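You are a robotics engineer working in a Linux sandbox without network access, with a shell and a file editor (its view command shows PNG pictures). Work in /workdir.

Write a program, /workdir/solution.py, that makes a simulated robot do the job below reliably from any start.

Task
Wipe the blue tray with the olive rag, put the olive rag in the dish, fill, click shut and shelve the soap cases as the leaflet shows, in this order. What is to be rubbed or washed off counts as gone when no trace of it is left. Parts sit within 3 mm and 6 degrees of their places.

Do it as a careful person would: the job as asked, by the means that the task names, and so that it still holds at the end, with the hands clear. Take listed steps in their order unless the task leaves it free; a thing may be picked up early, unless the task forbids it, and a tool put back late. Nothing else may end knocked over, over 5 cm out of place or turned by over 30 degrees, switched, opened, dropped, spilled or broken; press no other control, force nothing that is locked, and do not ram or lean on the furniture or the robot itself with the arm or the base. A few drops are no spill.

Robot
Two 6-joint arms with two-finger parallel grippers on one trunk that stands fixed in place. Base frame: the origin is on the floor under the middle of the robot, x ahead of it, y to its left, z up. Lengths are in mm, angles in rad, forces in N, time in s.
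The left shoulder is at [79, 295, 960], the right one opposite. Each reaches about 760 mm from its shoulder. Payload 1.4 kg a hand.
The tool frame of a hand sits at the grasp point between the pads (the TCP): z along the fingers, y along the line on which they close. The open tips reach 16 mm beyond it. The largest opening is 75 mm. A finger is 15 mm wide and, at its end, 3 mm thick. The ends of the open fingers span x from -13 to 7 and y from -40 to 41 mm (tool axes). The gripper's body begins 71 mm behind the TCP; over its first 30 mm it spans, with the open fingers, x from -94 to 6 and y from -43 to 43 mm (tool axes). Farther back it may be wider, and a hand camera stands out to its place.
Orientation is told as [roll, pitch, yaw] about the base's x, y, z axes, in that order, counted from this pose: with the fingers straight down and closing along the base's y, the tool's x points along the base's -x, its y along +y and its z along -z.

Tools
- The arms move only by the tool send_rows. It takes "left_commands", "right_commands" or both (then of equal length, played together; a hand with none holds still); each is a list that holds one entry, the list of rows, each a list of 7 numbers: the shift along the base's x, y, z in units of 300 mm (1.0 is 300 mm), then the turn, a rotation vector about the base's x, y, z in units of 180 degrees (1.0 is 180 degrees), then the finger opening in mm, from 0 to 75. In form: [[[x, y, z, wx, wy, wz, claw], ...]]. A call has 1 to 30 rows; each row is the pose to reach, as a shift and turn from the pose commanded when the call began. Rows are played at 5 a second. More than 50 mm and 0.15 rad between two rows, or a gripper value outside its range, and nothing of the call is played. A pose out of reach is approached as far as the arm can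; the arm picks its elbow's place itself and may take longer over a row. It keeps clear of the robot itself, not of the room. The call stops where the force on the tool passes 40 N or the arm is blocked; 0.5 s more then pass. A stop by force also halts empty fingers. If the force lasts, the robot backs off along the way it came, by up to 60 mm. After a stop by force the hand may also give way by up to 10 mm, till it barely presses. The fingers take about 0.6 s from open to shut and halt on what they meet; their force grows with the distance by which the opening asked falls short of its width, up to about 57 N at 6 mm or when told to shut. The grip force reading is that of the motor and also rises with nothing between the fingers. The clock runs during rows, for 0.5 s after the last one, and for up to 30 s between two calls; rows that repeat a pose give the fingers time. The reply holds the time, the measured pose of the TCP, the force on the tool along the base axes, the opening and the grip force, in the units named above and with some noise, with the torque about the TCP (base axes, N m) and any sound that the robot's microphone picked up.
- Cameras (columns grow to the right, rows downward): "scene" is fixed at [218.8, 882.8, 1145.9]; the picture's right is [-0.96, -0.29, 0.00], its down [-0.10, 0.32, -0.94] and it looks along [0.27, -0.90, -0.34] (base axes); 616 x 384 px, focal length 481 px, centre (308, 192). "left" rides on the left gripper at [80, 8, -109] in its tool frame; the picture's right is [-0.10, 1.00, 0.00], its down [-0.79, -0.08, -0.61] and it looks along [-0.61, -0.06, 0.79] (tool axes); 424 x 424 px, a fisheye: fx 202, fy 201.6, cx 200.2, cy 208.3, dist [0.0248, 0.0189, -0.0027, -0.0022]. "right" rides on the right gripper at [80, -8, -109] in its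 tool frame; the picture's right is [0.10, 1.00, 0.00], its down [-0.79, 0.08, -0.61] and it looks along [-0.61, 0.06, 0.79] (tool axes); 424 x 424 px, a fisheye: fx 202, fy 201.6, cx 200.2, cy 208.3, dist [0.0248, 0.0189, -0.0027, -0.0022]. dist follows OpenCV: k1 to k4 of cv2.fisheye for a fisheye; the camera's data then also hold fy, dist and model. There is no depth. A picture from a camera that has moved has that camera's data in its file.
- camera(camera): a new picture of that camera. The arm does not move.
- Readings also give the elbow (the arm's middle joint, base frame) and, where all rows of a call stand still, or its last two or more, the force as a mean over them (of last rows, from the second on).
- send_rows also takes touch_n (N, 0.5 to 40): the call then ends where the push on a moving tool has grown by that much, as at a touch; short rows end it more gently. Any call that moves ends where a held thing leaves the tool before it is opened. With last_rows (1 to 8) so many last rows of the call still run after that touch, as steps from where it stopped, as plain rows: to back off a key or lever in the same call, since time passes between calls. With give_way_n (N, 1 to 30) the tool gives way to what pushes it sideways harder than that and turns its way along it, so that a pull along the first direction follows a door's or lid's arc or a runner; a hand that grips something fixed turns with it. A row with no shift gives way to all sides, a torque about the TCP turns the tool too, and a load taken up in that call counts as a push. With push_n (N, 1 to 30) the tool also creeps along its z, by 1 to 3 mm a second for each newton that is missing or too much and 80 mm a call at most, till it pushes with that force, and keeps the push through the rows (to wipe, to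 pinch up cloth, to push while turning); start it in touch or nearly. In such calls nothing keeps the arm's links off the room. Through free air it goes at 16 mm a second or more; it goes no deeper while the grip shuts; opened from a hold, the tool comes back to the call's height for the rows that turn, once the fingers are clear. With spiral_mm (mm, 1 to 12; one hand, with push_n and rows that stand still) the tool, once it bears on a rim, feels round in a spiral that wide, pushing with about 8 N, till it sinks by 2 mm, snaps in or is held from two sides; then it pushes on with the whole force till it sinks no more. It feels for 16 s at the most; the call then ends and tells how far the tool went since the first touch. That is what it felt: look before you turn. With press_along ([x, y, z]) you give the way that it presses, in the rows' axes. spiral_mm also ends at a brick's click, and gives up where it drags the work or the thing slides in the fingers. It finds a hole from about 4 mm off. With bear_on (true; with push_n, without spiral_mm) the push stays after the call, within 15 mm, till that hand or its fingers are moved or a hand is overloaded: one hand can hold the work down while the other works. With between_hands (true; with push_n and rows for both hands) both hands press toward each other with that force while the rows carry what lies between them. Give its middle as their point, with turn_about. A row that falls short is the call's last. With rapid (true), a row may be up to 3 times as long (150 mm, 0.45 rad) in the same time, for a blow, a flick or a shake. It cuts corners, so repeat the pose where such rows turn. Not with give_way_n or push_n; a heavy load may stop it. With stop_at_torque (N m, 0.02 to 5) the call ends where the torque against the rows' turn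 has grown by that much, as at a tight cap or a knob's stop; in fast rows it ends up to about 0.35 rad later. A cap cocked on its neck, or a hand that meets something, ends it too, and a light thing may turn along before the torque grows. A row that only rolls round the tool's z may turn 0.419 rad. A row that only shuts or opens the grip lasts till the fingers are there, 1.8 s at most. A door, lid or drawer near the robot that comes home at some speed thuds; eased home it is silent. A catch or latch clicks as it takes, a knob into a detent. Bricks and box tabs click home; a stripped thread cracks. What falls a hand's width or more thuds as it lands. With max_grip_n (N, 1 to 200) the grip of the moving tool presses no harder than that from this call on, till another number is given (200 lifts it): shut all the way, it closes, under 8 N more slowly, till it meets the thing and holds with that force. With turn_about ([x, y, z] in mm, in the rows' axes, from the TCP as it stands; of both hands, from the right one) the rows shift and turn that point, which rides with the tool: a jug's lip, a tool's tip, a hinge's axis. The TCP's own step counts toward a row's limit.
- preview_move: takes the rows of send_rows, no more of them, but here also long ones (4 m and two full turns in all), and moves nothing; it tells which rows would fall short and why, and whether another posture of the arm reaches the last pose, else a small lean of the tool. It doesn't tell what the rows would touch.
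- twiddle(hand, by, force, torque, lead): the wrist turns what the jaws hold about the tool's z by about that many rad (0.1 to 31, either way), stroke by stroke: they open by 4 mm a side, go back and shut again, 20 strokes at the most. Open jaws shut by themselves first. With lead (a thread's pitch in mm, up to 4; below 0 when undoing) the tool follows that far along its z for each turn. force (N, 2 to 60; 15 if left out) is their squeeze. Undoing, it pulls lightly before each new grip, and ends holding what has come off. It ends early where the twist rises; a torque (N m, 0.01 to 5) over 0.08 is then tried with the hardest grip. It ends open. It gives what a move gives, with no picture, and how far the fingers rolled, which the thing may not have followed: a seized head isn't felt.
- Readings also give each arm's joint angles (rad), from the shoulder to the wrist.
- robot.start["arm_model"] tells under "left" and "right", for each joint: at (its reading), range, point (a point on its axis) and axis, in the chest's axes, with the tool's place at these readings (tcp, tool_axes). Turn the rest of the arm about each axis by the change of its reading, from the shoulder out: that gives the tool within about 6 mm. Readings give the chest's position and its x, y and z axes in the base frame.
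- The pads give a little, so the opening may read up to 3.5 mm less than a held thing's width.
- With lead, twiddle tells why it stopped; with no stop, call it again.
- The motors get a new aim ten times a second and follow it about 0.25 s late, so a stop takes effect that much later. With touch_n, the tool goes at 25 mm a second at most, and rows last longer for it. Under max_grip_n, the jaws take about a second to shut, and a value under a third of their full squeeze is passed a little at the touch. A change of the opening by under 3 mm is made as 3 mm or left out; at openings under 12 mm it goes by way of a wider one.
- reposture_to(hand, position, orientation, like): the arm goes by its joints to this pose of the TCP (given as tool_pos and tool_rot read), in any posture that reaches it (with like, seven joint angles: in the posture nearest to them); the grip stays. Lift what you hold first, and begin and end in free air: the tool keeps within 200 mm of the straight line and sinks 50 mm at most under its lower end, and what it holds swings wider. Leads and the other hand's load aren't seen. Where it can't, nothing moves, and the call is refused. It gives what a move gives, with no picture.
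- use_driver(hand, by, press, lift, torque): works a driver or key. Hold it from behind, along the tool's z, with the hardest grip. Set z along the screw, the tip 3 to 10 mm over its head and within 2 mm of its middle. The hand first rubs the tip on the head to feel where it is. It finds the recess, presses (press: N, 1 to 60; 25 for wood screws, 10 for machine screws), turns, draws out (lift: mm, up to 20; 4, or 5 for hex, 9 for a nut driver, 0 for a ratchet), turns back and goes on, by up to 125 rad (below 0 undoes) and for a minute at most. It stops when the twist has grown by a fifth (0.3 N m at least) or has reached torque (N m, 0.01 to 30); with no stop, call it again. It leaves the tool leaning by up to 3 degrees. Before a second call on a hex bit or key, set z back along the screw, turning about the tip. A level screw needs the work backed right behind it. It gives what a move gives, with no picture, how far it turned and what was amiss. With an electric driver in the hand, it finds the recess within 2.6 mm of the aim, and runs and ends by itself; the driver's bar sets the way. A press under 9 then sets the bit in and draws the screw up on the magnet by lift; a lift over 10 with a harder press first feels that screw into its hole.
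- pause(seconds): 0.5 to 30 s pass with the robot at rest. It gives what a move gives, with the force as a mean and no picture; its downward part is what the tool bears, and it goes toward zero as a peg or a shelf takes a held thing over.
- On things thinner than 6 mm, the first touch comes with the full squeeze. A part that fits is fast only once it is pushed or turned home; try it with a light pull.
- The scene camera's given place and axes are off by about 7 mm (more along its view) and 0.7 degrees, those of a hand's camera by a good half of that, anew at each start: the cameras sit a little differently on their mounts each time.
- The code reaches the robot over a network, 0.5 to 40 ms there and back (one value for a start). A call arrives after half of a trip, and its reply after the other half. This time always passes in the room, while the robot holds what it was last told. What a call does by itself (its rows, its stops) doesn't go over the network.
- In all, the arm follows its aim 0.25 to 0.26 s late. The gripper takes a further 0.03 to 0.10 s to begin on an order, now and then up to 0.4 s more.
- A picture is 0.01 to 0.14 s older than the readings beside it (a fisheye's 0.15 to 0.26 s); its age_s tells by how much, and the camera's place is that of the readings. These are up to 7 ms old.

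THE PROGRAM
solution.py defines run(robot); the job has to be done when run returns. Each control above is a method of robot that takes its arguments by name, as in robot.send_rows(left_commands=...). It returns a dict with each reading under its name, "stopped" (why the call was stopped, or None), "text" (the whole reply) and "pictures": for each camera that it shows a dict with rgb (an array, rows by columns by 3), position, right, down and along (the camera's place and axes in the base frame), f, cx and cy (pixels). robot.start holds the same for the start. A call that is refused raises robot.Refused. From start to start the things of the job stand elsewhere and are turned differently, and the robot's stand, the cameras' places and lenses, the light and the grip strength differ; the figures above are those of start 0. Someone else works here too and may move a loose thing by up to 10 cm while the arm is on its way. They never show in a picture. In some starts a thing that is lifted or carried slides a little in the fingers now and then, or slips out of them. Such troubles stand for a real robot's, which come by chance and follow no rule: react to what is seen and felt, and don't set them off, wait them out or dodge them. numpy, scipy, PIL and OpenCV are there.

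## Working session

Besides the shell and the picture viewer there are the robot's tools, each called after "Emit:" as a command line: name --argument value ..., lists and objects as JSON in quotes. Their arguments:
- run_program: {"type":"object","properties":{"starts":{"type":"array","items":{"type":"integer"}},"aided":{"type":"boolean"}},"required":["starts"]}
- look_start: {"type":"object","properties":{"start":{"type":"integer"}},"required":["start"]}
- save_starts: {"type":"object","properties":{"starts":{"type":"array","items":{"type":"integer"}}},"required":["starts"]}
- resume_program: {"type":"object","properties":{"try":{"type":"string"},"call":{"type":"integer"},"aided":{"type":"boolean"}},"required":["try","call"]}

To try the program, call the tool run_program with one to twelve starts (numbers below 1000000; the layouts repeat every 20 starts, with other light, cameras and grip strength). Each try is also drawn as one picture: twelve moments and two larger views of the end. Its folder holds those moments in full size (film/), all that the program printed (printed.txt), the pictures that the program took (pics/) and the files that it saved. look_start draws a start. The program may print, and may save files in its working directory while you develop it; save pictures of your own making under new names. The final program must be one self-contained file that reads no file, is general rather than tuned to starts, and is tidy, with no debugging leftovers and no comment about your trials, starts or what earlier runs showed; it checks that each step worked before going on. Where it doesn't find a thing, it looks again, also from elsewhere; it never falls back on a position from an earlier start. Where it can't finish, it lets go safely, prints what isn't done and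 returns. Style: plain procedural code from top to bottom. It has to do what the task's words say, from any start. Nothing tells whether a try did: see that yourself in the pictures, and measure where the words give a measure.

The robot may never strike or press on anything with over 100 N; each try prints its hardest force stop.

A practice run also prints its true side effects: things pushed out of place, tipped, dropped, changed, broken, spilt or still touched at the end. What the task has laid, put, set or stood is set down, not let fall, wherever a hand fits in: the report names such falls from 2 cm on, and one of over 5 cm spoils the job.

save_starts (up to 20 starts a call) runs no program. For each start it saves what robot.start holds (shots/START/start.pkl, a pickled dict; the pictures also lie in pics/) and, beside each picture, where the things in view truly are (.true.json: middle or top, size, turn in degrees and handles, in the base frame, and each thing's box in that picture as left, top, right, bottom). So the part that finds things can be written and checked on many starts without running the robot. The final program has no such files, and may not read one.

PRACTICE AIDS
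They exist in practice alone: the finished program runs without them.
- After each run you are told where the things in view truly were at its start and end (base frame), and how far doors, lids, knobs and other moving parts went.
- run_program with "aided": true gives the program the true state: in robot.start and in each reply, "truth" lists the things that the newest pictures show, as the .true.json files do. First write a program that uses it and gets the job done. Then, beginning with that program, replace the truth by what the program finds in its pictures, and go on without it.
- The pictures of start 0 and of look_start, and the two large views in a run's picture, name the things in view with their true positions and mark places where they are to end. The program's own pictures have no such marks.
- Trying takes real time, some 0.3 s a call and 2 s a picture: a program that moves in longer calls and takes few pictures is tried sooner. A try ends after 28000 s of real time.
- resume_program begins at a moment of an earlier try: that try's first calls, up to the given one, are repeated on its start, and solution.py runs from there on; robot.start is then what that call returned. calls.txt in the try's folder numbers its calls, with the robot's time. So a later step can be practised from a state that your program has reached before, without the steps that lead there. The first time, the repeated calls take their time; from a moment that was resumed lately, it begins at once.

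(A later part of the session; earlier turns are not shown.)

```bash
cd /workdir && cat src/c_see.py
```

```text
# ---------------------------------------------------------------- shapes

def ring(half_length, half_width, radius, z):
    arc = np.linspace(0, np.pi / 2, 7)
    corner = np.c_[half_length - radius * (1 - np.cos(arc)), half_width - radius * (1 - np.sin(arc)),
                   np.full(7, z)]
    return np.vstack([corner, corner[::-1] * [-1, 1, 1], corner * [-1, -1, 1], corner[::-1] * [1, -1, 1]])


def solid(half_length, half_width, radius, profile):
    """Corners of a rounded box; its profile lists (inset, height)."""
    return np.vstack([ring(half_length - inset, half_width - inset, max(radius - inset, 1), z)
                      for inset, z in profile])


def fillet(width, height, z):
    return [(width * (1 - np.cos(a)), z - height * (1 - np.sin(a))) for a in np.linspace(0, np.pi / 2, 5)]


def part(points, colour, noise=0.3):
    return SimpleNamespace(points=points, colour=colour, noise=noise)


SOAP_FOR = {"blue": "white", "pink": "yellow", "green": "purple"}
SHELF_TOP = 35.3
SHELF_PLACE = {"blue": 105.2, "pink": 0.0, "green": -105.2}
TRAY_FLOOR, TRAY_RIM, LID_SEAT = 2.6, 16.0, 10.0
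WIDTH = {"tray": 56, "soap": 38, "lid": 56, "case": 56}
TRAY = solid(44.0, 28.1, 17.1, fillet(4.6, -5.8, 0) + [(0, 8.3), (3.7, 15.4)])
SOAP = solid(32.1, 19.2, 13.6, fillet(4.1, -6.3, 0) + fillet(4.1, 6.3, 20.4))
LID = solid(44.0, 28.1, 17.2, [(0, 0)] + fillet(5.9, 6.7, 23.6))
EMBLEM = np.array([(18.1 * np.cos(a), 11.9 * np.sin(a), 23.4) for a in np.arange(32) * np.pi / 16])
DISH = solid(100, 85, 30, [(4, 0), (0, 28)])
SHELF_PLATE = solid(60, 170, 2, [(0, SHELF_TOP - 6), (0, SHELF_TOP)])
# Edges of the two open fingers as the left camera sees them (tool frame); the right is their mirror.
FINGERS = (np.array([[9.9, -59.8, -64.8], [10.8, -59.1, -56.3], [9.3, -43.5, -14.3], [8.2, -39.4, 13.5],
                     [6.4, -37.7, 15.9], [-3.9, -37.5, 15.3], [-18.6, -37.4, -2.2], [-43.5, -37.5, -39.4]]),
           np.array([[-37.8, 37.6, -34.2], [-16.7, 37.5, 0.4], [-3.6, 37.4, 15.1], [6.4, 37.7, 15.9],
                     [9.1, 39.2, 12.0], [9.6, 43.6, -15.0], [10.2, 52.8, -38.5], [10.9, 57.8, -52.7],
                     [9.5, 59.0, -66.3]]))
CONTRAST = {"blue": (-1, 0, 1), "pink": (1, -1, 0), "green": (-1, 1, 0),
            "yellow": (0.5, 0.5, -1), "purple": (0.3, -1, 0.7)}
# Ranges of hue (degrees), saturation and value, where the table's grey has the value 100.
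COLOURS = {"blue": (200, 240, 0.3, 1, 50, 400), "pink": (318, 358, 0.3, 1, 60, 400),
           "green": (120, 165, 0.36, 1, 40, 400), "yellow": (32, 58, 0.4, 1, 112, 400),
           "purple": (255, 300, 0.17, 1, 70, 400), "white": (0, 360, 0, 0.22, 148, 400),
           "olive": (35, 80, 0.24, 1, 25, 112)}
# Spreads of a thing's pose, in its own frame: what it may do between pictures, and after a mishap.
RESTING = np.array([0.25, 0.25, 0.01, 0.0002, 0.0002, 0.002])
HELD = np.array([0.4, 0.1, 0.4, 0.002, 0.008, 0.002])
NUDGED = np.array([5, 5, 0.01, 0.0002, 0.0002, 0.12])
SLIPPED = np.array([5, 0.7, 5, 0.03, 0.12, 0.03])
TUMBLED = np.array([6, 6, 6, 0.15, 0.15, 0.15])


def set_up_things():
    shapes = {"shelf": ("shelf", None, SHELF_PLATE, [
        part(ring(46.9, 32.5, 10.8, SHELF_TOP) + [0, y, 0], colour)
        for colour, y in SHELF_PLACE.items()]),
        "dish": ("dish", "white", DISH, [part(DISH, "white", noise=1.5)])}
    for number, (colour, soap) in enumerate(SOAP_FOR.items()):
        shapes[colour + " tray"] = ("tray", colour, TRAY, [part(TRAY, colour)])
        shapes[soap + " soap"] = ("soap", soap, SOAP, [part(SOAP, soap)])
        shapes[f"lid {number + 1}"] = ("lid", "yellow", LID, [part(EMBLEM, "yellow", noise=0.5), part(LID, "white")])
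    for number, (name, (kind, colour, hull, parts)) in enumerate(shapes.items()):
        job.things[name] = SimpleNamespace(name=name, kind=kind, colour=colour, hull=hull, parts=parts,
                                           pose=None, hand=None, lost=True, rows=48 + 6 * number + np.arange(6))
    job.cov = np.eye(48 + 6 * len(shapes))


def where(thing):
    return tool_now(thing.hand) @ thing.pose if thing.hand else thing.pose


def is_laid(thing):
    """Whether this is a soap that lies in a tray."""
    return thing.kind == "soap" and not thing.hand and thing.pose[2, 3] > TABLE + 1


def assume(thing, place, spread, hand=None):
    """Start a thing's estimate afresh, on the table or (with hand) in that tool's frame."""
    thing.pose, thing.hand = place, hand
    job.cov[thing.rows] = job.cov[:, thing.rows] = 0
    loosen(thing, spread)


def loosen(thing, spread):
    job.cov[thing.rows, thing.rows] += np.square(spread)


def known_things(but=()):
    left_out = [thing.name for thing in but]
    return [thing for thing in job.things.values() if thing.pose is not None and thing.name not in left_out]


# ---------------------------------------------------------------- pictures

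def project(view, points):
    """Pixels of points given in the frame of a fisheye camera."""
    radius = np.hypot(points[..., 0], points[..., 1]) + 1e-9
    angle = np.arctan2(radius, points[..., 2])
    scale = angle * np.polyval([*view.lens["dist"][::-1], 1], angle ** 2) / radius
    return (points[..., :2] * scale[..., None] * [view.lens["f"], view.lens["fy"]]
            + [view.lens["cx"], view.lens["cy"]])


def camera_now(view):
    arm = job.arms[view.hand]
    return correction(arm, view.angles)[0] @ view.read @ arm.mount


def take_view(hand, picture=None):
    """A picture in colours relative to the table's, with what the gripper leaves free of it."""
    arm = job.arms[hand]
    if picture is None:
        picture = job.robot.camera(camera=hand)["pictures"][hand]
    read = pose(picture["position"])
    read[:3, :3] = Rotation.from_matrix(np.c_[picture["right"], picture["down"], picture["along"]]).as_matrix()
    view = SimpleNamespace(hand=hand, lens=picture, read=read, angles=arm.angles, gap=arm.gap,
                           in_tool=inverse(arm.read) @ read, rgb=np.float32(picture["rgb"]))
    rows, columns = np.indices(view.rgb.shape[:2])
    view.free = np.uint8((np.hypot(columns - picture["cx"], rows - picture["cy"]) < 218)
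                         & ((rows < 275) | (np.abs(columns - picture["cx"]) > 140)))
    view.free[[0, -1]] = view.free[:, [0, -1]] = 0
    for finger in finger_edges(view):
        pixels = project(view, carry(inverse(view.in_tool @ arm.mount), finger))
        pixels = np.vstack([pixels, pixels[[-1, 0]] * [1, 0] + [0, 300]])
        cv2.fillPoly(view.free, [np.int32(np.round(pixels))], 0)
    if arm.gain is None:
        top, valid = from_above(view, TABLE, (360, 700, -500, 500), 8)
        arm.gain = np.float32(100 / np.median(top[valid], axis=0))
    view.rgb *= arm.gain
    view.contrast = {colour: view.rgb @ np.float32(weights) for colour, weights in CONTRAST.items()}
    view.contrast["white"] = view.rgb
    view.rag = cv2.morphologyEx(np.uint8(has_colour(cv2.blur(view.rgb, (5, 5)), "olive")),
                                cv2.MORPH_OPEN, np.ones((7, 7))) > 0
    return view


def finger_edges(view):
    closed = (75 - view.gap) / 2
    return [(finger + [0, way * closed, 0]) * [1, SIDE[view.hand], 1] for finger, way in zip(FINGERS, (1, -1))]


def sample(image, pixels, method=cv2.INTER_LINEAR):
    pixels = np.float32(pixels)
    return cv2.remap(image, pixels[..., 0], pixels[..., 1], method, borderMode=cv2.BORDER_REPLICATE)


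def from_above(view, z, box, size):
    """The picture laid on a level plane: rows run along x, columns along y, size mm each."""
    x, y = np.mgrid[box[0]:box[1]:size, box[2]:box[3]:size]
    return laid_on(view, np.stack([x, y, np.full(x.shape, z)], axis=-1))


def laid_on(view, points):
    """Colours at a grid of points, and which of them the camera sees well."""
    camera = camera_now(view)
    pixels = project(view, carry(inverse(camera), points))
    steep = camera[2, 3] - points[..., 2] > 0.3 * np.linalg.norm(points - camera[:3, 3], axis=-1)
    return sample(view.rgb, pixels), (sample(view.free, pixels, cv2.INTER_NEAREST) > 0) & steep


def has_colour(rgb, colour):
    hsv = cv2.cvtColor(np.float32(rgb), cv2.COLOR_RGB2HSV)
    return np.all((hsv >= COLOURS[colour][::2]) & (hsv <= COLOURS[colour][1::2]), axis=-1)


def along_edges(view, starts, ends, spacing=2.5):
    """Evenly spread points on edges in the camera's frame, their pixels and the normals there."""
    lengths = np.linalg.norm(project(view, ends) - project(view, starts), axis=1) + 1e-9
    passed = np.r_[0, np.cumsum(lengths)]
    stops = np.arange(0.5, max(passed[-1] / spacing, 1)) * min(spacing, passed[-1])
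    edge = np.searchsorted(passed, stops) - 1
    points = starts[edge] + (ends - starts)[edge] * ((stops - passed[edge]) / lengths[edge])[:, None]
    pixels = project(view, points)
    tangents = project(view, points + 0.01 * (ends - starts)[edge]) - pixels
    normals = tangents[:, ::-1] * [1, -1] / (np.linalg.norm(tangents, axis=1)[:, None] + 1e-12)
    return points, pixels, normals


def silhouette(view, corners):
    """Outline of a convex body whose corners are given in the camera's frame."""
    middle = corners.mean(axis=0) / np.linalg.norm(corners.mean(axis=0))
    across = np.cross([0, 1, 0.01], middle)
    plane = corners @ np.c_[across, np.cross(middle, across)] / np.maximum(corners @ middle, 1)[:, None]
    hull = cv2.convexHull(np.float32(1000 * plane), returnPoints=False)[:, 0]
    return along_edges(view, corners[hull], corners[np.roll(hull, -1)])


def edge_response(image, pixels, normals, reach, line=False):
    """How strongly the image falls off, peaks (a line) or changes colour, at half-pixel steps along normals."""
    offsets = np.arange(-reach - 3, reach + 3.1, 0.5)
    spots = pixels[:, None] + normals[:, None] * offsets[:, None]
    aside = (normals[:, ::-1] * [1, -1])[:, None]
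    values = sum(sample(image, spots + way * aside, cv2.INTER_CUBIC) for way in (-1, 0, 1)) / 3
    values = (values[:, :-2] + values[:, 1:-1] + values[:, 2:]) / 3
    if line:
        return values[:, 5:-5] - (values[:, :-10] + values[:, 10:]) / 2
    fall = values[:, 4:-6] - values[:, 6:-4]
    return fall if fall.ndim == 2 else np.sqrt(np.mean(fall ** 2, axis=2))


def nearest_edges(response, expected, width):
    """Offsets (pixels) and strengths of the response's peaks near the expected offsets."""
    offsets = (np.arange(response.shape[1]) - response.shape[1] // 2)[1:-1] / 2
    left, middle, right = response[:, :-2], response[:, 1:-1], response[:, 2:]
    nearness = np.exp(-0.5 * ((offsets - np.reshape(expected, (-1, 1))) / width) ** 2)
    peaks = np.where((middle >= left) & (middle >= right), middle, 0)
    best = np.arange(len(response)), np.argmax(peaks * nearness, axis=1)
    bend = np.minimum(left[best] - 2 * middle[best] + right[best], -1e-6)
    return offsets[best[1]] + np.clip(0.25 * (left[best] - right[best]) / bend, -0.3, 0.3), peaks[best]


def best_shift(response, normals, reach):
    """Offsets along the normals for the shift of a whole outline that meets the most edges."""
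    shifts = np.mgrid[-reach:reach + 0.1, -reach:reach + 0.1].reshape(2, -1).T
    shifts = shifts[np.linalg.norm(shifts, axis=1) <= reach]
    steps = np.int32(np.round(2 * shifts @ normals.T)) + response.shape[1] // 2
    broad = cv2.dilate(np.float32(np.sqrt(np.clip(response, 0, 40))), np.ones((1, 3)))
    scores = broad[np.arange(len(normals)), steps].sum(axis=1)
    return normals @ shifts[np.argmax(scores * (1 - 0.15 * np.sum(shifts ** 2, axis=1) / reach ** 2))]


def misfit(view, points, targets, normals):
    """Distances of points (camera frame) from their edges, and how a twist changes them."""
    pixels = project(view, points)
    slopes = np.stack([np.sum((project(view, points + 0.01 * axis) - pixels) * normals, axis=1) / 0.01
                       for axis in np.eye(3)], axis=1)
    return np.sum((pixels - targets) * normals, axis=1), np.hstack([slopes, np.cross(points, slopes)])


def find_mount(views):
    """How a hand camera sits on its mount, from where it sees the fingers."""
    arm, twist = job.arms[views[0].hand], np.zeros(6)
    prior = np.diag(np.array([3.5] * 3 + [0.005] * 3) ** -2.0)
    for reach in (14, 10, 6, 3, 2, 2, 2):
        information, pull = prior.copy(), prior @ twist
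        for view in views:
            edges = [carry(inverse(view.in_tool @ from_twist(twist)), finger) for finger in finger_edges(view)]
            points, pixels, normals = along_edges(view, np.vstack([edge[:-1] for edge in edges]),
                                                  np.vstack([edge[1:] for edge in edges]))
            normals *= SIDE[view.hand]
            darkness = -np.minimum(view.rgb.max(axis=2), 110 if reach > 2 else 255)
            response = edge_response(darkness, pixels, normals, reach + 1)
            expected = best_shift(response, normals, reach) if reach == 14 else 0
            offsets, strengths = nearest_edges(response, expected, max(reach / 3, 1.5))
            slopes = -misfit(view, points, pixels, normals)[1]
            weights = (strengths > 5) / (1 + (offsets / (0.3 * reach)) ** 2) / (0.3 * reach) ** 2
            information += slopes.T @ (slopes * weights[:, None])
            pull -= slopes.T @ (weights * offsets)
        twist -= np.linalg.solve(information, pull)
    arm.mount = from_twist(twist)


# ---------------------------------------------------------------- filter

def relative_motion(view, things):
    """For each thing its pose in the camera's frame, and the twist there per error of the state."""
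    to_camera = inverse(camera_now(view))
    tools, slopes = {}, {}
    for hand, arm in job.arms.items():
        fix, twists = correction(arm, arm.angles)
        tools[hand] = fix @ arm.read
        slopes[hand] = np.zeros((6, len(job.cov)))
        slopes[hand][:, arm.rows] = adjoint(to_camera) @ twists
    result = {}
    for thing in things:
        seen = to_camera @ (tools[thing.hand] @ thing.pose if thing.hand else thing.pose)
        motion = slopes[thing.hand] - slopes[view.hand] if thing.hand else -slopes[view.hand]
        motion[:, thing.rows] = adjoint(seen)
        result[thing.name] = seen, motion
    return result


def measure(view, things, search):
    """Edges near the expected outlines of these things, as far as nearer things leave them free."""
    placed = relative_motion(view, known_things())
    middles = {thing.name: carry(placed[thing.name][0], thing.hull.mean(axis=0)) for thing in known_things()}
    levels = {thing.name: round((where(thing)[2, 3] - TABLE) / 4) + 6 * (thing.kind == "shelf")
              for thing in known_things()}
    free, found = view.free.copy(), []
    for name in sorted(placed, key=lambda name: (-levels[name], np.linalg.norm(middles[name]))):
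        thing, (seen, motion), distance = job.things[name], placed[name], np.linalg.norm(middles[name])
        if middles[name][2] < 0.2 * distance or distance > 520:
            continue
        squeeze = [1, min(1, (job.arms[thing.hand].gap + 0.7) / WIDTH[thing.kind]) if thing.hand else 1, 1]
        lowest = 20 if thing.kind == "dish" else 8 if is_laid(thing) else -1
        for piece in thing.parts if name in [each.name for each in things] else []:
            clear = cv2.erode(free if piece.colour == "yellow" else free & ~view.rag, np.ones((5, 5)))
            points, pixels, normals = silhouette(view, carry(seen, piece.points * squeeze))
            cv2.fillPoly(free, [np.int32(np.round(pixels))], 0)
            own = carry(inverse(seen), points)
            usable = (sample(clear, pixels[None], cv2.INTER_NEAREST)[0] > 0) & (own[:, 2] > lowest)
            if usable.sum() < 8:
                continue
            points, pixels, normals, own = points[usable], pixels[usable], normals[usable], own[usable]
            reach, expected = 2, 0
            if search:
                slopes = misfit(view, points, pixels, normals)[1] @ motion
                reach = int(np.clip(3 * np.sqrt(np.sum(slopes @ job.cov * slopes, axis=1).mean()), 4, 18))
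            response = edge_response(view.contrast[piece.colour], pixels, normals, reach + 2, thing.kind == "shelf")
            if search:
                expected = best_shift(response, normals, reach)
            offsets, strengths = nearest_edges(response, expected, 2.0 if search else 1.5)
            shaded = (own[:, 2] < 7) & (not thing.hand)
            noise = np.hypot(0.33, piece.noise * view.lens["f"] / distance) * (1 + 0.7 * shaded)
            found.append(SimpleNamespace(thing=thing, own=own, targets=pixels + offsets[:, None] * normals,
                                         normals=normals, sharp=strengths > 5, noise=noise, piece=piece))
        cv2.fillPoly(free, [np.int32(np.round(silhouette(view, carry(seen, thing.hull))[1]))], 0)
    return found


def snapshot():
    return ({hand: arm.error.copy() for hand, arm in job.arms.items()},
            {thing.name: thing.pose for thing in known_things()}, job.cov.copy())


def restore(saved, change=None):
    """Put the state back to a snapshot, plus a change."""
    change = np.zeros(len(job.cov)) if change is None else change
    for hand, error in saved[0].items():
        job.arms[hand].error = error + change[job.arms[hand].rows]
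    for name, place in saved[1].items():
        job.things[name].pose = place @ from_twist(change[job.things[name].rows])
    job.cov = saved[2].copy()


def fit(view, things):
    """Iterated Kalman update; gives for each thing in view the share of its outline that fits."""
    saved, change = snapshot(), np.zeros(len(job.cov))
    prior, shares = np.linalg.inv(job.cov), {}
    for slack in (6, 2, 1, 1):
        edges = measure(view, things, search=slack == 6)
        for _ in range(2):
            placed = relative_motion(view, things)
            information, pull, shares = prior.copy(), prior @ change, {}
            for edge in edges:
                seen, motion = placed[edge.thing.name]
                errors, slopes = misfit(view, carry(seen, edge.own), edge.targets, edge.normals)
                weights = edge.sharp / (1 + (errors / (1.5 * edge.noise * slack)) ** 2) ** (1 + (slack == 1))
                weights *= min(0.5, 25 / len(errors)) / (edge.noise ** 2 * slack)
                information += motion.T @ (slopes.T @ (slopes * weights[:, None])) @ motion
                pull += motion.T @ (slopes.T @ (weights * errors))
                shares.setdefault(edge.thing.name, []).extend(edge.sharp & (np.abs(errors) < 2.2 * edge.noise))
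            change -= np.linalg.solve(information, pull)
            restore(saved, change)
    covariance = np.linalg.inv(information)
    job.cov = (covariance + covariance.T) / 2
    return {name: np.mean(fits) for name, fits in shares.items() if len(fits) >= 16}


# ---------------------------------------------------------------- finding things

SEARCH_BOX = (240, 900, -640, 640)
# For each kind: the height at which to seek its colour, and the least and most area (mm2).
BLOB = {"tray": (9, 2800, 8500), "soap": (13, 1500, 4800), "lid": (24, 300, 1150),
        "case": (34, 300, 1500), "dish": (16, 14000, 50000), "rag": (5, 2500, 45000)}


def blobs(view, colour, kind):
    """Patches of a colour on the table, as (x, y, yaw of the long side, outline), largest first."""
    height, least, most = BLOB[kind]
    top, valid = from_above(view, TABLE + height, SEARCH_BOX, 2)
    mask = cv2.morphologyEx(np.uint8(has_colour(top, colour) & valid), cv2.MORPH_CLOSE, np.ones((2, 2)))
    mask = cv2.morphologyEx(mask, cv2.MORPH_OPEN, np.ones((3, 3)))
    result = []
    for contour in sorted(cv2.findContours(mask, cv2.RETR_EXTERNAL, cv2.CHAIN_APPROX_NONE)[0],
                          key=cv2.contourArea, reverse=True):
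        outline = np.float32(2 * contour[:, 0, ::-1] + SEARCH_BOX[::2] - 2)
        if least < cv2.contourArea(cv2.convexHull(outline)) < most:
            (x, y), (length, width), angle = cv2.minAreaRect(outline)
            result.append((x, y, half_turn((angle + 90 * (width > length)) * DEG), outline))
    return result


def shelf_guesses(view):
    """The pose at which the shelf's three outlines best match lines of their colours."""
    box = (420, 800, -340, 340)
    top, valid = from_above(view, TABLE + SHELF_TOP, box, 2)
    lines = {}
    for colour in SHELF_PLACE:
        contrast = top @ np.float32(CONTRAST[colour])
        peak = cv2.morphologyEx(cv2.blur(contrast, (2, 2)), cv2.MORPH_TOPHAT, np.ones((7, 7)))
        lines[colour] = cv2.dilate(np.float32(np.clip(peak, 0, 14) * valid), np.ones((2, 2)))
    best = (0, None)
    for yaw in np.arange(-30, 31, 2) * DEG:
        score = 0
        for piece in job.things["shelf"].parts:
            kernel = np.zeros((121, 161), np.float32)
            outline = carry(flat(0, 0, yaw), piece.points)[:, 1::-1] / 2 + [80, 60]
            cv2.polylines(kernel, [np.int32(np.round(outline))], True, 1)
            score = score + cv2.filter2D(lines[piece.colour], -1, kernel / kernel.sum(),
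                                         borderType=cv2.BORDER_CONSTANT)
        row, column = np.unravel_index(np.argmax(score), score.shape)
        if score[row, column] > best[0]:
            best = (score[row, column], (box[0] + 2 * row - 2, box[2] + 2 * column - 2, yaw))
    return [best[1]] if best[0] > 18 else []


def stands_out(view, thing):
    """Whether a thing's colour fills its outline and ends there."""
    if thing.kind in ("shelf", "dish") or thing.hand:
        return True
    piece = thing.parts[0]
    mask = np.zeros_like(view.free)
    outline = silhouette(view, carry(inverse(camera_now(view)) @ thing.pose, piece.points))[1]
    cv2.fillPoly(mask, [np.int32(np.round(outline))], 1)
    around = cv2.dilate(mask, np.ones((11, 11))) > cv2.dilate(mask, np.ones((5, 5)))
    coloured, free = has_colour(view.rgb, piece.colour), view.free > 0
    return np.mean((coloured & free)[mask > 0]) > 0.3 and np.mean((coloured | ~free)[around]) < 0.3


def resting_height(thing, x, y):
    """The height of what a thing at this place would stand on."""
    for other in known_things(but=[thing]):
        own = np.abs(carry(inverse(where(other)), (x, y, TABLE)))
        if other.kind == "shelf" and own[0] < 60 and own[1] < 165:
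            return TABLE + SHELF_TOP
        if other.kind == "tray" and thing.kind == "soap" and own[0] < 16 and own[1] < 12:
            return TABLE + TRAY_FLOOR
    return TABLE


def guesses_for(view, thing, anyhow):
    """Poses and spreads from which to seek a thing's outline; with anyhow also tumbled ones."""
    if thing.hand:
        return [(thing.pose @ pose(turn=(0, pitch, 0)), SLIPPED) for pitch in (0, 0.25, -0.25, 0.5, -0.5)]
    spots = shelf_guesses(view) if thing.kind == "shelf" else blobs(view, thing.parts[0].colour, thing.kind)
    taken = [where(other)[:2, 3] for other in known_things(but=[thing]) if not other.lost and other.kind != "shelf"
             and not ({thing.kind, other.kind} == {"soap", "tray"} and job.wiped)]
    spots = [spot for spot in spots if all(np.linalg.norm(place - spot[:2]) > 30 for place in taken)]
    guesses = []
    if thing.pose is not None:
        spots.sort(key=lambda spot: np.linalg.norm(thing.pose[:2, 3] - spot[:2]))
        guesses.append((thing.pose, NUDGED))
    for x, y, yaw, *_ in spots:
        z = TABLE if thing.kind in ("shelf", "dish") else resting_height(thing, x, y)
        guesses += [(flat(x, y, yaw + turn * DEG, z), NUDGED * [1.2, 1.2, 1, 1, 1, 1]) for turn in (0, 20, -20)]
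    return guesses


def find(view, thing, least, anyhow):
    """Seek a pose at which more than this share of a thing's outline fits; None if there is none."""
    saved, was, best = snapshot(), thing.pose, None
    for guess, spread in guesses_for(view, thing, anyhow):
        assume(thing, guess, spread, thing.hand)
        share = fit(view, [thing]).get(thing.name, 0)
        if share > least and stands_out(view, thing):
            best, least = (thing.pose, spread), share
        restore(saved)
        thing.pose = was
        if best and least > 0.85:
            break
    return best


def update(view, anyhow=False):
    """Feed a picture to the filter, and seek in it the things that are not where expected."""
    for thing in known_things():
        loosen(thing, HELD if thing.hand else RESTING * (0.2 if thing.kind == "shelf" else 1))
    saved = snapshot()
    shares = fit(view, [thing for thing in known_things() if not thing.lost])
    doubtful = [thing for thing in job.things.values()
                if thing.lost or shares.get(thing.name, 1) < (0.85 if thing.hand else 0.75)]
    if doubtful:
        restore(saved)
        fit(view, known_things(but=doubtful))
        fresh = []
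        for thing in sorted(doubtful, key=lambda each: each.kind == "soap"):
            found = find(view, thing, max(0.68, shares.get(thing.name, 0) + 0.1), anyhow)
            thing.lost = not found and shares.get(thing.name, 0) < 0.55
            if found:
                fresh.append((thing, *found))
                assume(thing, *found, thing.hand)
        restore(saved)
        for thing, place, spread in fresh:
            assume(thing, place, spread, thing.hand)
        shares = fit(view, [thing for thing in known_things() if not thing.lost])
    view.shares = shares
    return view


def look(hand, anyhow=False):
    return update(take_view(hand), anyhow)


def sees(view, *things):
    return all(view.shares.get(thing.name, 0) >= 0.55 for thing in things)
```

```bash
cd /workdir && cat src/d_plan.py src/e_handle.py
```

```text
# ---------------------------------------------------------------- planning

# How far above a thing's underside the fingertips take it, and with what force.
GRIPS = {"tray": (3.5, 10), "soap": (9.0, 12), "laid soap": (14.8, 8), "lid": (6.0, 9), "case": (4.0, 14)}
GRIP_CHOICES = [(tilt, along) for tilt in range(0, 51, 5) for along in (0, -7, -14)]
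BOTH_WAYS = np.array([np.eye(4), pose(turn=(0, 0, np.pi))])
FINGERTIPS = np.array([(6.4, 0, 15.9), (-3.9, 0, 15.3)])


def hand_points(hand, opening):
    """Points on the fingers, the gripper's body and the camera, and the room that each needs."""
    fingers = np.vstack([np.linspace(edge[:-1], edge[1:], 2, endpoint=False).reshape(-1, 3) for edge in FINGERS])
    fingers[:, 1] -= np.sign(fingers[:, 1]) * (75 - opening) / 2
    body = [(x, y, -71) for x in (-94, -44, 6) for y in (-43, 0, 43)]
    camera = [(x, 8 * SIDE[hand], -109) for x in (30, 55, 80)]
    return np.vstack([fingers, body, camera]), np.r_[[0] * len(fingers), [3] * len(body), 12, 12, 22]


def distance_to(thing, points):
    """Distances of points from the block that a thing takes up."""
    own, size = carry(inverse(thing.pose), points), thing.hull.max(axis=0)
    radius = 0 if thing.kind == "shelf" else 14
    aside = np.linalg.norm(np.maximum(np.abs(own[..., :2]) - size[:2] + radius, 0), axis=-1)
    rails = (thing.kind == "shelf") & ((np.abs(own[..., 1]) > 154) | (own[..., 0] > 52))
    return np.hypot(np.maximum(aside - radius, 0), np.maximum(own[..., 2] - size[2] - 17 * rails, 0))


def room_around(points, ignored):
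    standing = [thing for thing in known_things(but=ignored) if not thing.hand]
    return np.min([distance_to(thing, points) for thing in standing], axis=0)


def placed_points(places, points):
    return points @ np.swapaxes(places[..., :3, :3], -1, -2) + places[..., None, :3, 3]


def clearance(hand, tools, opening, ignored=(), load=np.zeros((0, 3))):
    """Least distance of the hand and its load, at each of these poses, from what is around."""
    points, room = hand_points(hand, opening)
    points, room = placed_points(tools, np.vstack([points, load])), np.r_[room, np.zeros(len(load))]
    over_table = np.where(room > 0, points[..., 2] - TABLE, np.inf)
    return (np.minimum(over_table, room_around(points, ignored)) - room).min(axis=-1)


def footprint(thing):
    half = thing.hull.max(axis=0) - 2
    return np.array([(x * half[0], y * half[1], 0) for x in np.linspace(-1, 1, 5) for y in (-1, 0, 1)])


def grip_poses(grip):
    """The tool's pose in a thing's frame for each choice of tilt and offset along the thing."""
    tools = np.array([tool_pose((0, 0, 0), 0, tilt * DEG) for tilt, _ in GRIP_CHOICES])
    tools[:, 2, 3] = GRIPS[grip][0] - placed_points(tools, FINGERTIPS)[..., 2].min(axis=1)
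    tools[:, 0, 3] = [along for _, along in GRIP_CHOICES] - 10 * tools[:, 0, 2]
    return tools


def grip_costs(grip, places, ignored):
    """Cost by place, hand, grip choice and way round; with ignored as None only reach counts."""
    tools = np.reshape(places, (-1, 1, 1, 4, 4)) @ BOTH_WAYS @ grip_poses(grip)[:, None]
    awkward = np.array([[abs(tilt - 10) / 2 - 0.7 * along] for tilt, along in GRIP_CHOICES])
    costs = []
    for hand in SIDE:
        spare = np.minimum(leeway(hand, tools), leeway(hand, raised(tools, 50)))
        cost = np.where(spare > 0, awkward + 60 * np.maximum(0.12 - spare, 0), np.inf)
        if ignored is not None:
            room = clearance(hand, tools[spare > 0], WIDTH[grip.split()[-1]] + 10, ignored)
            cost[spare > 0] += np.where(room > 1, 4 * np.maximum(8 - room, 0), np.inf)
        costs.append(cost)
    return np.stack(costs, axis=1)


def route_costs(grip, starts, goals, ignored):
    """Cost of the best single grip that takes a thing from each start to each goal."""
    return sum(grip_costs(grip, places, ignored).min(axis=-1) for places in (starts, goals)).min(axis=(1, 2))


def grip_of(thing):
    return "laid soap" if is_laid(thing) else thing.kind


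def level(thing):
    """A thing's pose as if it lay level, with its middle where it is."""
    middle = thing.hull[:, 2].max() / 2
    x, y, z = carry(where(thing), (0, 0, middle))
    return flat(x, y, yaw_of(where(thing)), z - middle)


def contents_and_base(thing):
    """The thing with whatever it lies in or holds, none of which is in the way of gripping it."""
    return [other for other in known_things() if other.kind != "shelf"
            and np.linalg.norm(where(other)[:2, 3] - where(thing)[:2, 3]) < 20]


def plan_move(thing, goal, ignored):
    """The hand, the grip and the hand's headings at both ends for taking a thing to a goal, or None."""
    places = np.array([level(thing), goal])
    costs = grip_costs(grip_of(thing), places, contents_and_base(thing) + ignored)
    total = costs.min(axis=-1).sum(axis=0)
    if not np.isfinite(total.min()):
        return None
    hand, choice = np.unravel_index(np.argmin(total), total.shape)
    headings = [yaw_of(place) for place in places @ BOTH_WAYS[costs[:, hand, choice].argmin(axis=-1)]]
    return SimpleNamespace(hand=list(SIDE)[hand], grip=grip_poses(grip_of(thing))[choice], cost=total.min(),
                           start=headings[0], end=headings[1])


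def best_spot(thing, cost_from_there):
    """The free spot on the table that is best for a thing to be taken to, and its cost."""
    spots = np.array([flat(x, y, yaw * DEG) for x in range(385, 530, 16) for y in range(-420, 421, 14)
                      for yaw in range(-60, 61, 15)])
    ignored, outlines = contents_and_base(thing), placed_points(spots, footprint(thing))
    room = room_around(outlines, ignored).min(axis=-1)
    if job.rag is not None:
        room = np.minimum(room, np.linalg.norm(outlines[..., :2] - job.rag, axis=-1).min(axis=-1) - 85)
    spots, cramped = spots[room > 10], 1.5 * np.maximum(30 - room[room > 10], 0)
    for obstacles in (None, ignored):
        costs = cramped + route_costs(grip_of(thing), level(thing), spots, obstacles) + cost_from_there(spots, obstacles)
        order = np.argsort(costs)[:60]
        spots, cramped, costs = spots[order], cramped[order], costs[order]
    return spots[0], costs[0]


def reaching(hand, point, most_tilt=50):
    """The steepest tool pose, heading away from the shoulder, that brings the fingertips to a point."""
    offset = np.subtract(point[:2], job.arms[hand].shoulder[:2, 3])
    for tilt in range(0, most_tilt + 1, 5):
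        tool = tool_pose(point, np.arctan2(offset[1], offset[0]), tilt * DEG) @ pose((0, 0, -16))
        if min(leeway(hand, tool), leeway(hand, raised(tool, 80))) > 0.04:
            break
    return tool


# ---------------------------------------------------------------- getting about

LOOKOUTS = ((500, 290, 950, 20), (500, 130, 930, 25), (440, 60, 870, 15), (400, 300, 900, 5),
            (620, 250, 920, 35), (480, 460, 920, 15), (560, 60, 900, 40))


def held_by(hand):
    return next((thing for thing in known_things() if thing.hand == hand), None)


def travel(hand, goal, opening=None, lowest=45):
    """Go to a tool pose, just high enough to pass over whatever stands in the way."""
    other = "left" if hand == "right" else "right"
    if SIDE[other] * tool_now(other)[1, 3] < 330 or tool_now(other)[0, 3] > 350:
        go_over(other, tool_pose((300, 400 * SIDE[other], 950), 0), None, 130)
    return go_over(hand, goal, opening, lowest)


def go_over(hand, goal, opening, lowest):
    start, thing = tool_now(hand), held_by(hand)
    load = carry(thing.pose, footprint(thing)) if thing else np.zeros((0, 3))
    for height in np.arange(TABLE + lowest, TABLE + 220, 8):
        ends = [raised(end, max(height - end[2, 3], 0)) for end in (start, goal)]
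        path = np.array([between(*ends, share) for share in np.linspace(0, 1, 25)])
        if clearance(hand, path, job.arms[hand].gap, (), load).min() > 14:
            break
    step = 24 if thing else 35
    if height > start[2, 3] + 4 and not move(hand, ends[0], step=step):
        return False
    if height > goal[2, 3] + 4 and not move(hand, ends[1], opening, step):
        return False
    return move(hand, goal, opening, step)


def lookout(hand, x, y, z, tilt):
    shoulder = job.arms[hand].shoulder
    y *= SIDE[hand]
    return tool_pose((x, y, z), 0.6 * np.arctan2(y - shoulder[1, 3], x - shoulder[0, 3]), tilt * DEG)


def survey():
    """Look the table over with both hand cameras, which also measures the arms' errors."""
    for hand in SIDE:
        views = [take_view(hand, job.robot.start["pictures"][hand])] if hand == "left" else []
        move("right", tool_pose((300, -400, 950), 0), 75)
        for place in LOOKOUTS[:4]:
            move(hand, lookout(hand, *place), 75)
            views.append(take_view(hand))
            find_mount(views[-3:])
            update(views[-1])
        move(hand, tool_pose((300, 400 * SIDE[hand], 950), 0))
    for thing in job.things.values():
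        if thing.lost:
            locate(thing)


def free_hands(y):
    """The hands that hold nothing, the one nearer to this y first."""
    return sorted((hand for hand in SIDE if job.arms[hand].opening > 0), key=lambda hand: -SIDE[hand] * y)


def view_from_above(hand, point):
    """A tool pose from which the hand's camera has a near, steep view of a point."""
    offset = np.subtract(point[:2], job.arms[hand].shoulder[:2, 3])
    ahead = offset / np.linalg.norm(offset)
    distance = min(np.linalg.norm(offset) + 25, 610)
    return reaching(hand, (*(point[:2] - offset + distance * ahead), point[2] + 75), 40)


def search_views(last):
    """Pictures from over a thing's last known place, then from all round the table."""
    hands = free_hands(0 if last is None else last[1])
    if last is not None:
        for hand in hands:
            if np.linalg.norm(last[:2] - job.arms[hand].shoulder[:2, 3]) < 760:
                travel(hand, view_from_above(hand, last), 75)
                yield look(hand)
    for hand in hands:
        for place in LOOKOUTS:
            travel(hand, lookout(hand, *place), 75)
            yield look(hand, anyhow=True)


def locate(thing):
    """Get a fresh sight of a thing, wherever it is."""
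    for view in search_views(None if thing.pose is None else thing.pose[:3, 3]):
        if sees(view, thing):
            return view
    raise Trouble(f"the {thing.name} can't be found")


# ---------------------------------------------------------------- picking and placing

def grip_tool(thing, plan):
    return turned_toward(level(thing), plan.start) @ plan.grip


def pick(thing, plan):
    """Close in on a thing by sight, grip it and lift it; tells whether it is then in the hand."""
    hand, planned, width = plan.hand, grip_tool(thing, plan), WIDTH[thing.kind]
    ignored, force = contents_and_base(thing), GRIPS[grip_of(thing)][1]
    opening = min(width + 10 + 2 * np.clip(clearance(hand, planned, width + 10, ignored) - 4, 0, 5), 75)
    travel(hand, raised(planned, 55), opening)
    for height in (24, 0, None):
        view, tool = look(hand), grip_tool(thing, plan)
        if (not sees(view, thing) or np.linalg.norm(difference(tool, planned) * TURN_ARM) > 25
                or clearance(hand, tool, opening, ignored) < 0):
            thing.lost = not sees(view, thing)
            move(hand, raised(tool_now(hand), 30))
            return False
        if height is not None:
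            move(hand, raised(tool, height), step=12)
    settle(hand, tool, 1.2)
    set_fingers(hand, 0, max_grip_n=force)
    held = inverse(tool_now(hand)) @ turned_toward(thing.pose, plan.start)
    held = pose(held[:3, 3] * [1, 0, 1], (0, np.arctan2(held[0, 2], held[2, 2]), 0))
    assume(thing, held, [0.7, 0.5, 0.7, 0.015, 0.015, 0.015], hand)
    for other in ignored:
        if other is not thing and thing.kind == "tray":
            other.lost = True
    if in_fingers(thing):
        move(hand, raised(tool_now(hand), 24), step=12)
    return still_held(thing)


def in_fingers(thing):
    return -7 < job.arms[thing.hand].gap - WIDTH[thing.kind] < 3.5


def still_held(thing):
    """Check by feel and sight; a thing that is no longer held is to be sought below the hand."""
    hand = thing.hand
    if in_fingers(thing):
        look(hand)
        return True
    if job.arms[hand].gap > 10:
        move(hand, raised(tool_now(hand), TABLE + 3 - where(thing)[2, 3]), step=8)
    x, y = where(thing)[:2, 3]
    assume(thing, flat(x, y, yaw_of(where(thing)), resting_height(thing, x, y)), NUDGED)
    thing.lost = True
    set_fingers(hand, 75)
    move(hand, raised(tool_now(hand), 40))
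    return False


def place_tool(thing, plan, goal):
    """The tool pose that brings a held thing to a goal, level if the arm allows it."""
    goal = turned_toward(goal, plan.end)
    tool = goal @ inverse(thing.pose)
    if leeway(plan.hand, tool) < -0.07 or clearance(plan.hand, tool, 56, known_things()[1:]) < 0:
        tool = goal @ plan.grip
        tool[:3, 3] += goal[:3, 3] - (tool @ thing.pose)[:3, 3]
    return tool


def bring(thing, plan, goal, base, hover):
    """Carry a held thing till it hovers over its goal, lined up by sight; tells whether it does."""
    hand, planned = plan.hand, goal()
    travel(hand, raised(place_tool(thing, plan, planned), hover + 34))
    for height in (hover + 10, hover, None):
        if not still_held(thing):
            return False
        if base and base.lost or np.linalg.norm(goal()[:3, 3] - planned[:3, 3]) > 15:
            return follow(thing, plan, goal, base, hover)
        tool = place_tool(thing, plan, goal())
        if height is not None:
            move(hand, raised(tool, height), step=12)
    for _ in range(3 if base else 0):
        settle(hand, raised(place_tool(thing, plan, goal()), hover), 0.6)
        if not still_held(thing):
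            return False
        if misplaced(where(thing), goal()) < 1:
            break
    return True


def follow(thing, plan, goal, base, hover):
    """The goal has moved: go after it with the same grip if that reaches, else put the thing down."""
    if base.lost:
        move(plan.hand, raised(tool_now(plan.hand), 60))
        look(plan.hand)
    tools = goal() @ BOTH_WAYS @ plan.grip
    spare = leeway(plan.hand, tools)
    if not base.lost and spare.max() > 0:
        plan.end = heading_of(tools[np.argmax(spare)])
        return bring(thing, plan, goal, base, hover)
    if still_held(thing):
        put_aside(thing)
    return False


def put_aside(thing):
    """Set a held thing down on a free spot near the hand."""
    hand, grip = thing.hand, inverse(thing.pose)
    spots = np.array([flat(x, y, yaw_of(where(thing))) for x in range(385, 620, 16) for y in range(-450, 451, 15)])
    room = np.minimum(room_around(placed_points(spots, footprint(thing)), ()).min(axis=-1),
                      clearance(hand, spots @ grip, 66))
    costs = (np.linalg.norm(spots[:, :2, 3] - where(thing)[:2, 3], axis=1) + 30 * np.maximum(20 - room, 0)
             + 2000 * (leeway(hand, spots @ grip) < 0))
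    spot = spots[np.argmin(costs)]
    travel(hand, raised(spot @ grip, 20))
    if still_held(thing):
        move(hand, raised(spot @ inverse(thing.pose), -1), step=8)
        let_go(thing, spot)


def misplaced(place, goal):
    """How far off a goal a thing is, in mm; two degrees count as one mm."""
    return max(np.linalg.norm(place[:2, 3] - goal[:2, 3]), abs(half_turn(yaw_of(place) - yaw_of(goal))) / DEG / 2)


def let_go(thing, goal):
    """Open the fingers, a crack at first, and draw the hand back for a look at the thing."""
    hand, place = thing.hand, where(thing)
    set_fingers(hand, job.arms[hand].gap + 3.2)
    play(hand, [job.arms[hand].command] * 2, WIDTH[thing.kind] + 12)
    assume(thing, flat(*place[:2, 3], yaw_of(place), goal[2, 3]), NUDGED / 3)
    move(hand, raised(tool_now(hand), 50), step=12)
    look(hand)


def set_down(thing, plan, goal, base):
    """Stand a held thing at its goal. A soap is let go with the fingertips at its tray's rim."""
    hover = 5.0
    if base and base.kind == "tray":
        hover = max(TRAY_RIM + 1 - TRAY_FLOOR - carry(inverse(thing.pose), FINGERTIPS)[:, 2].min(), 1.5)
    if not bring(thing, plan, goal, base, hover):
        return
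    if not (base and base.kind == "tray"):
        move(plan.hand, raised(place_tool(thing, plan, goal()), -1), step=4)
    let_go(thing, goal())


def carry_to(thing, goal, base=None, put=set_down):
    """One try at taking a thing to a goal, or to a spot from which a single grip gets it there."""
    for each in (thing, base):
        if each and each.lost:
            locate(each)
    ignored = contents_and_base(base) if base and base.kind != "shelf" else []
    plan = plan_move(thing, goal(), ignored)
    if plan is None:
        spot, cost = best_spot(thing, lambda spots, obstacles: route_costs(
            thing.kind, spots, goal(), obstacles and obstacles + ignored))
        if not np.isfinite(cost):
            raise Trouble(f"no grip takes the {thing.name} to its place")
        plan, goal, base, put = plan_move(thing, spot, []), lambda: spot, None, set_down
    if pick(thing, plan):
        put(thing, plan, goal, base)
```

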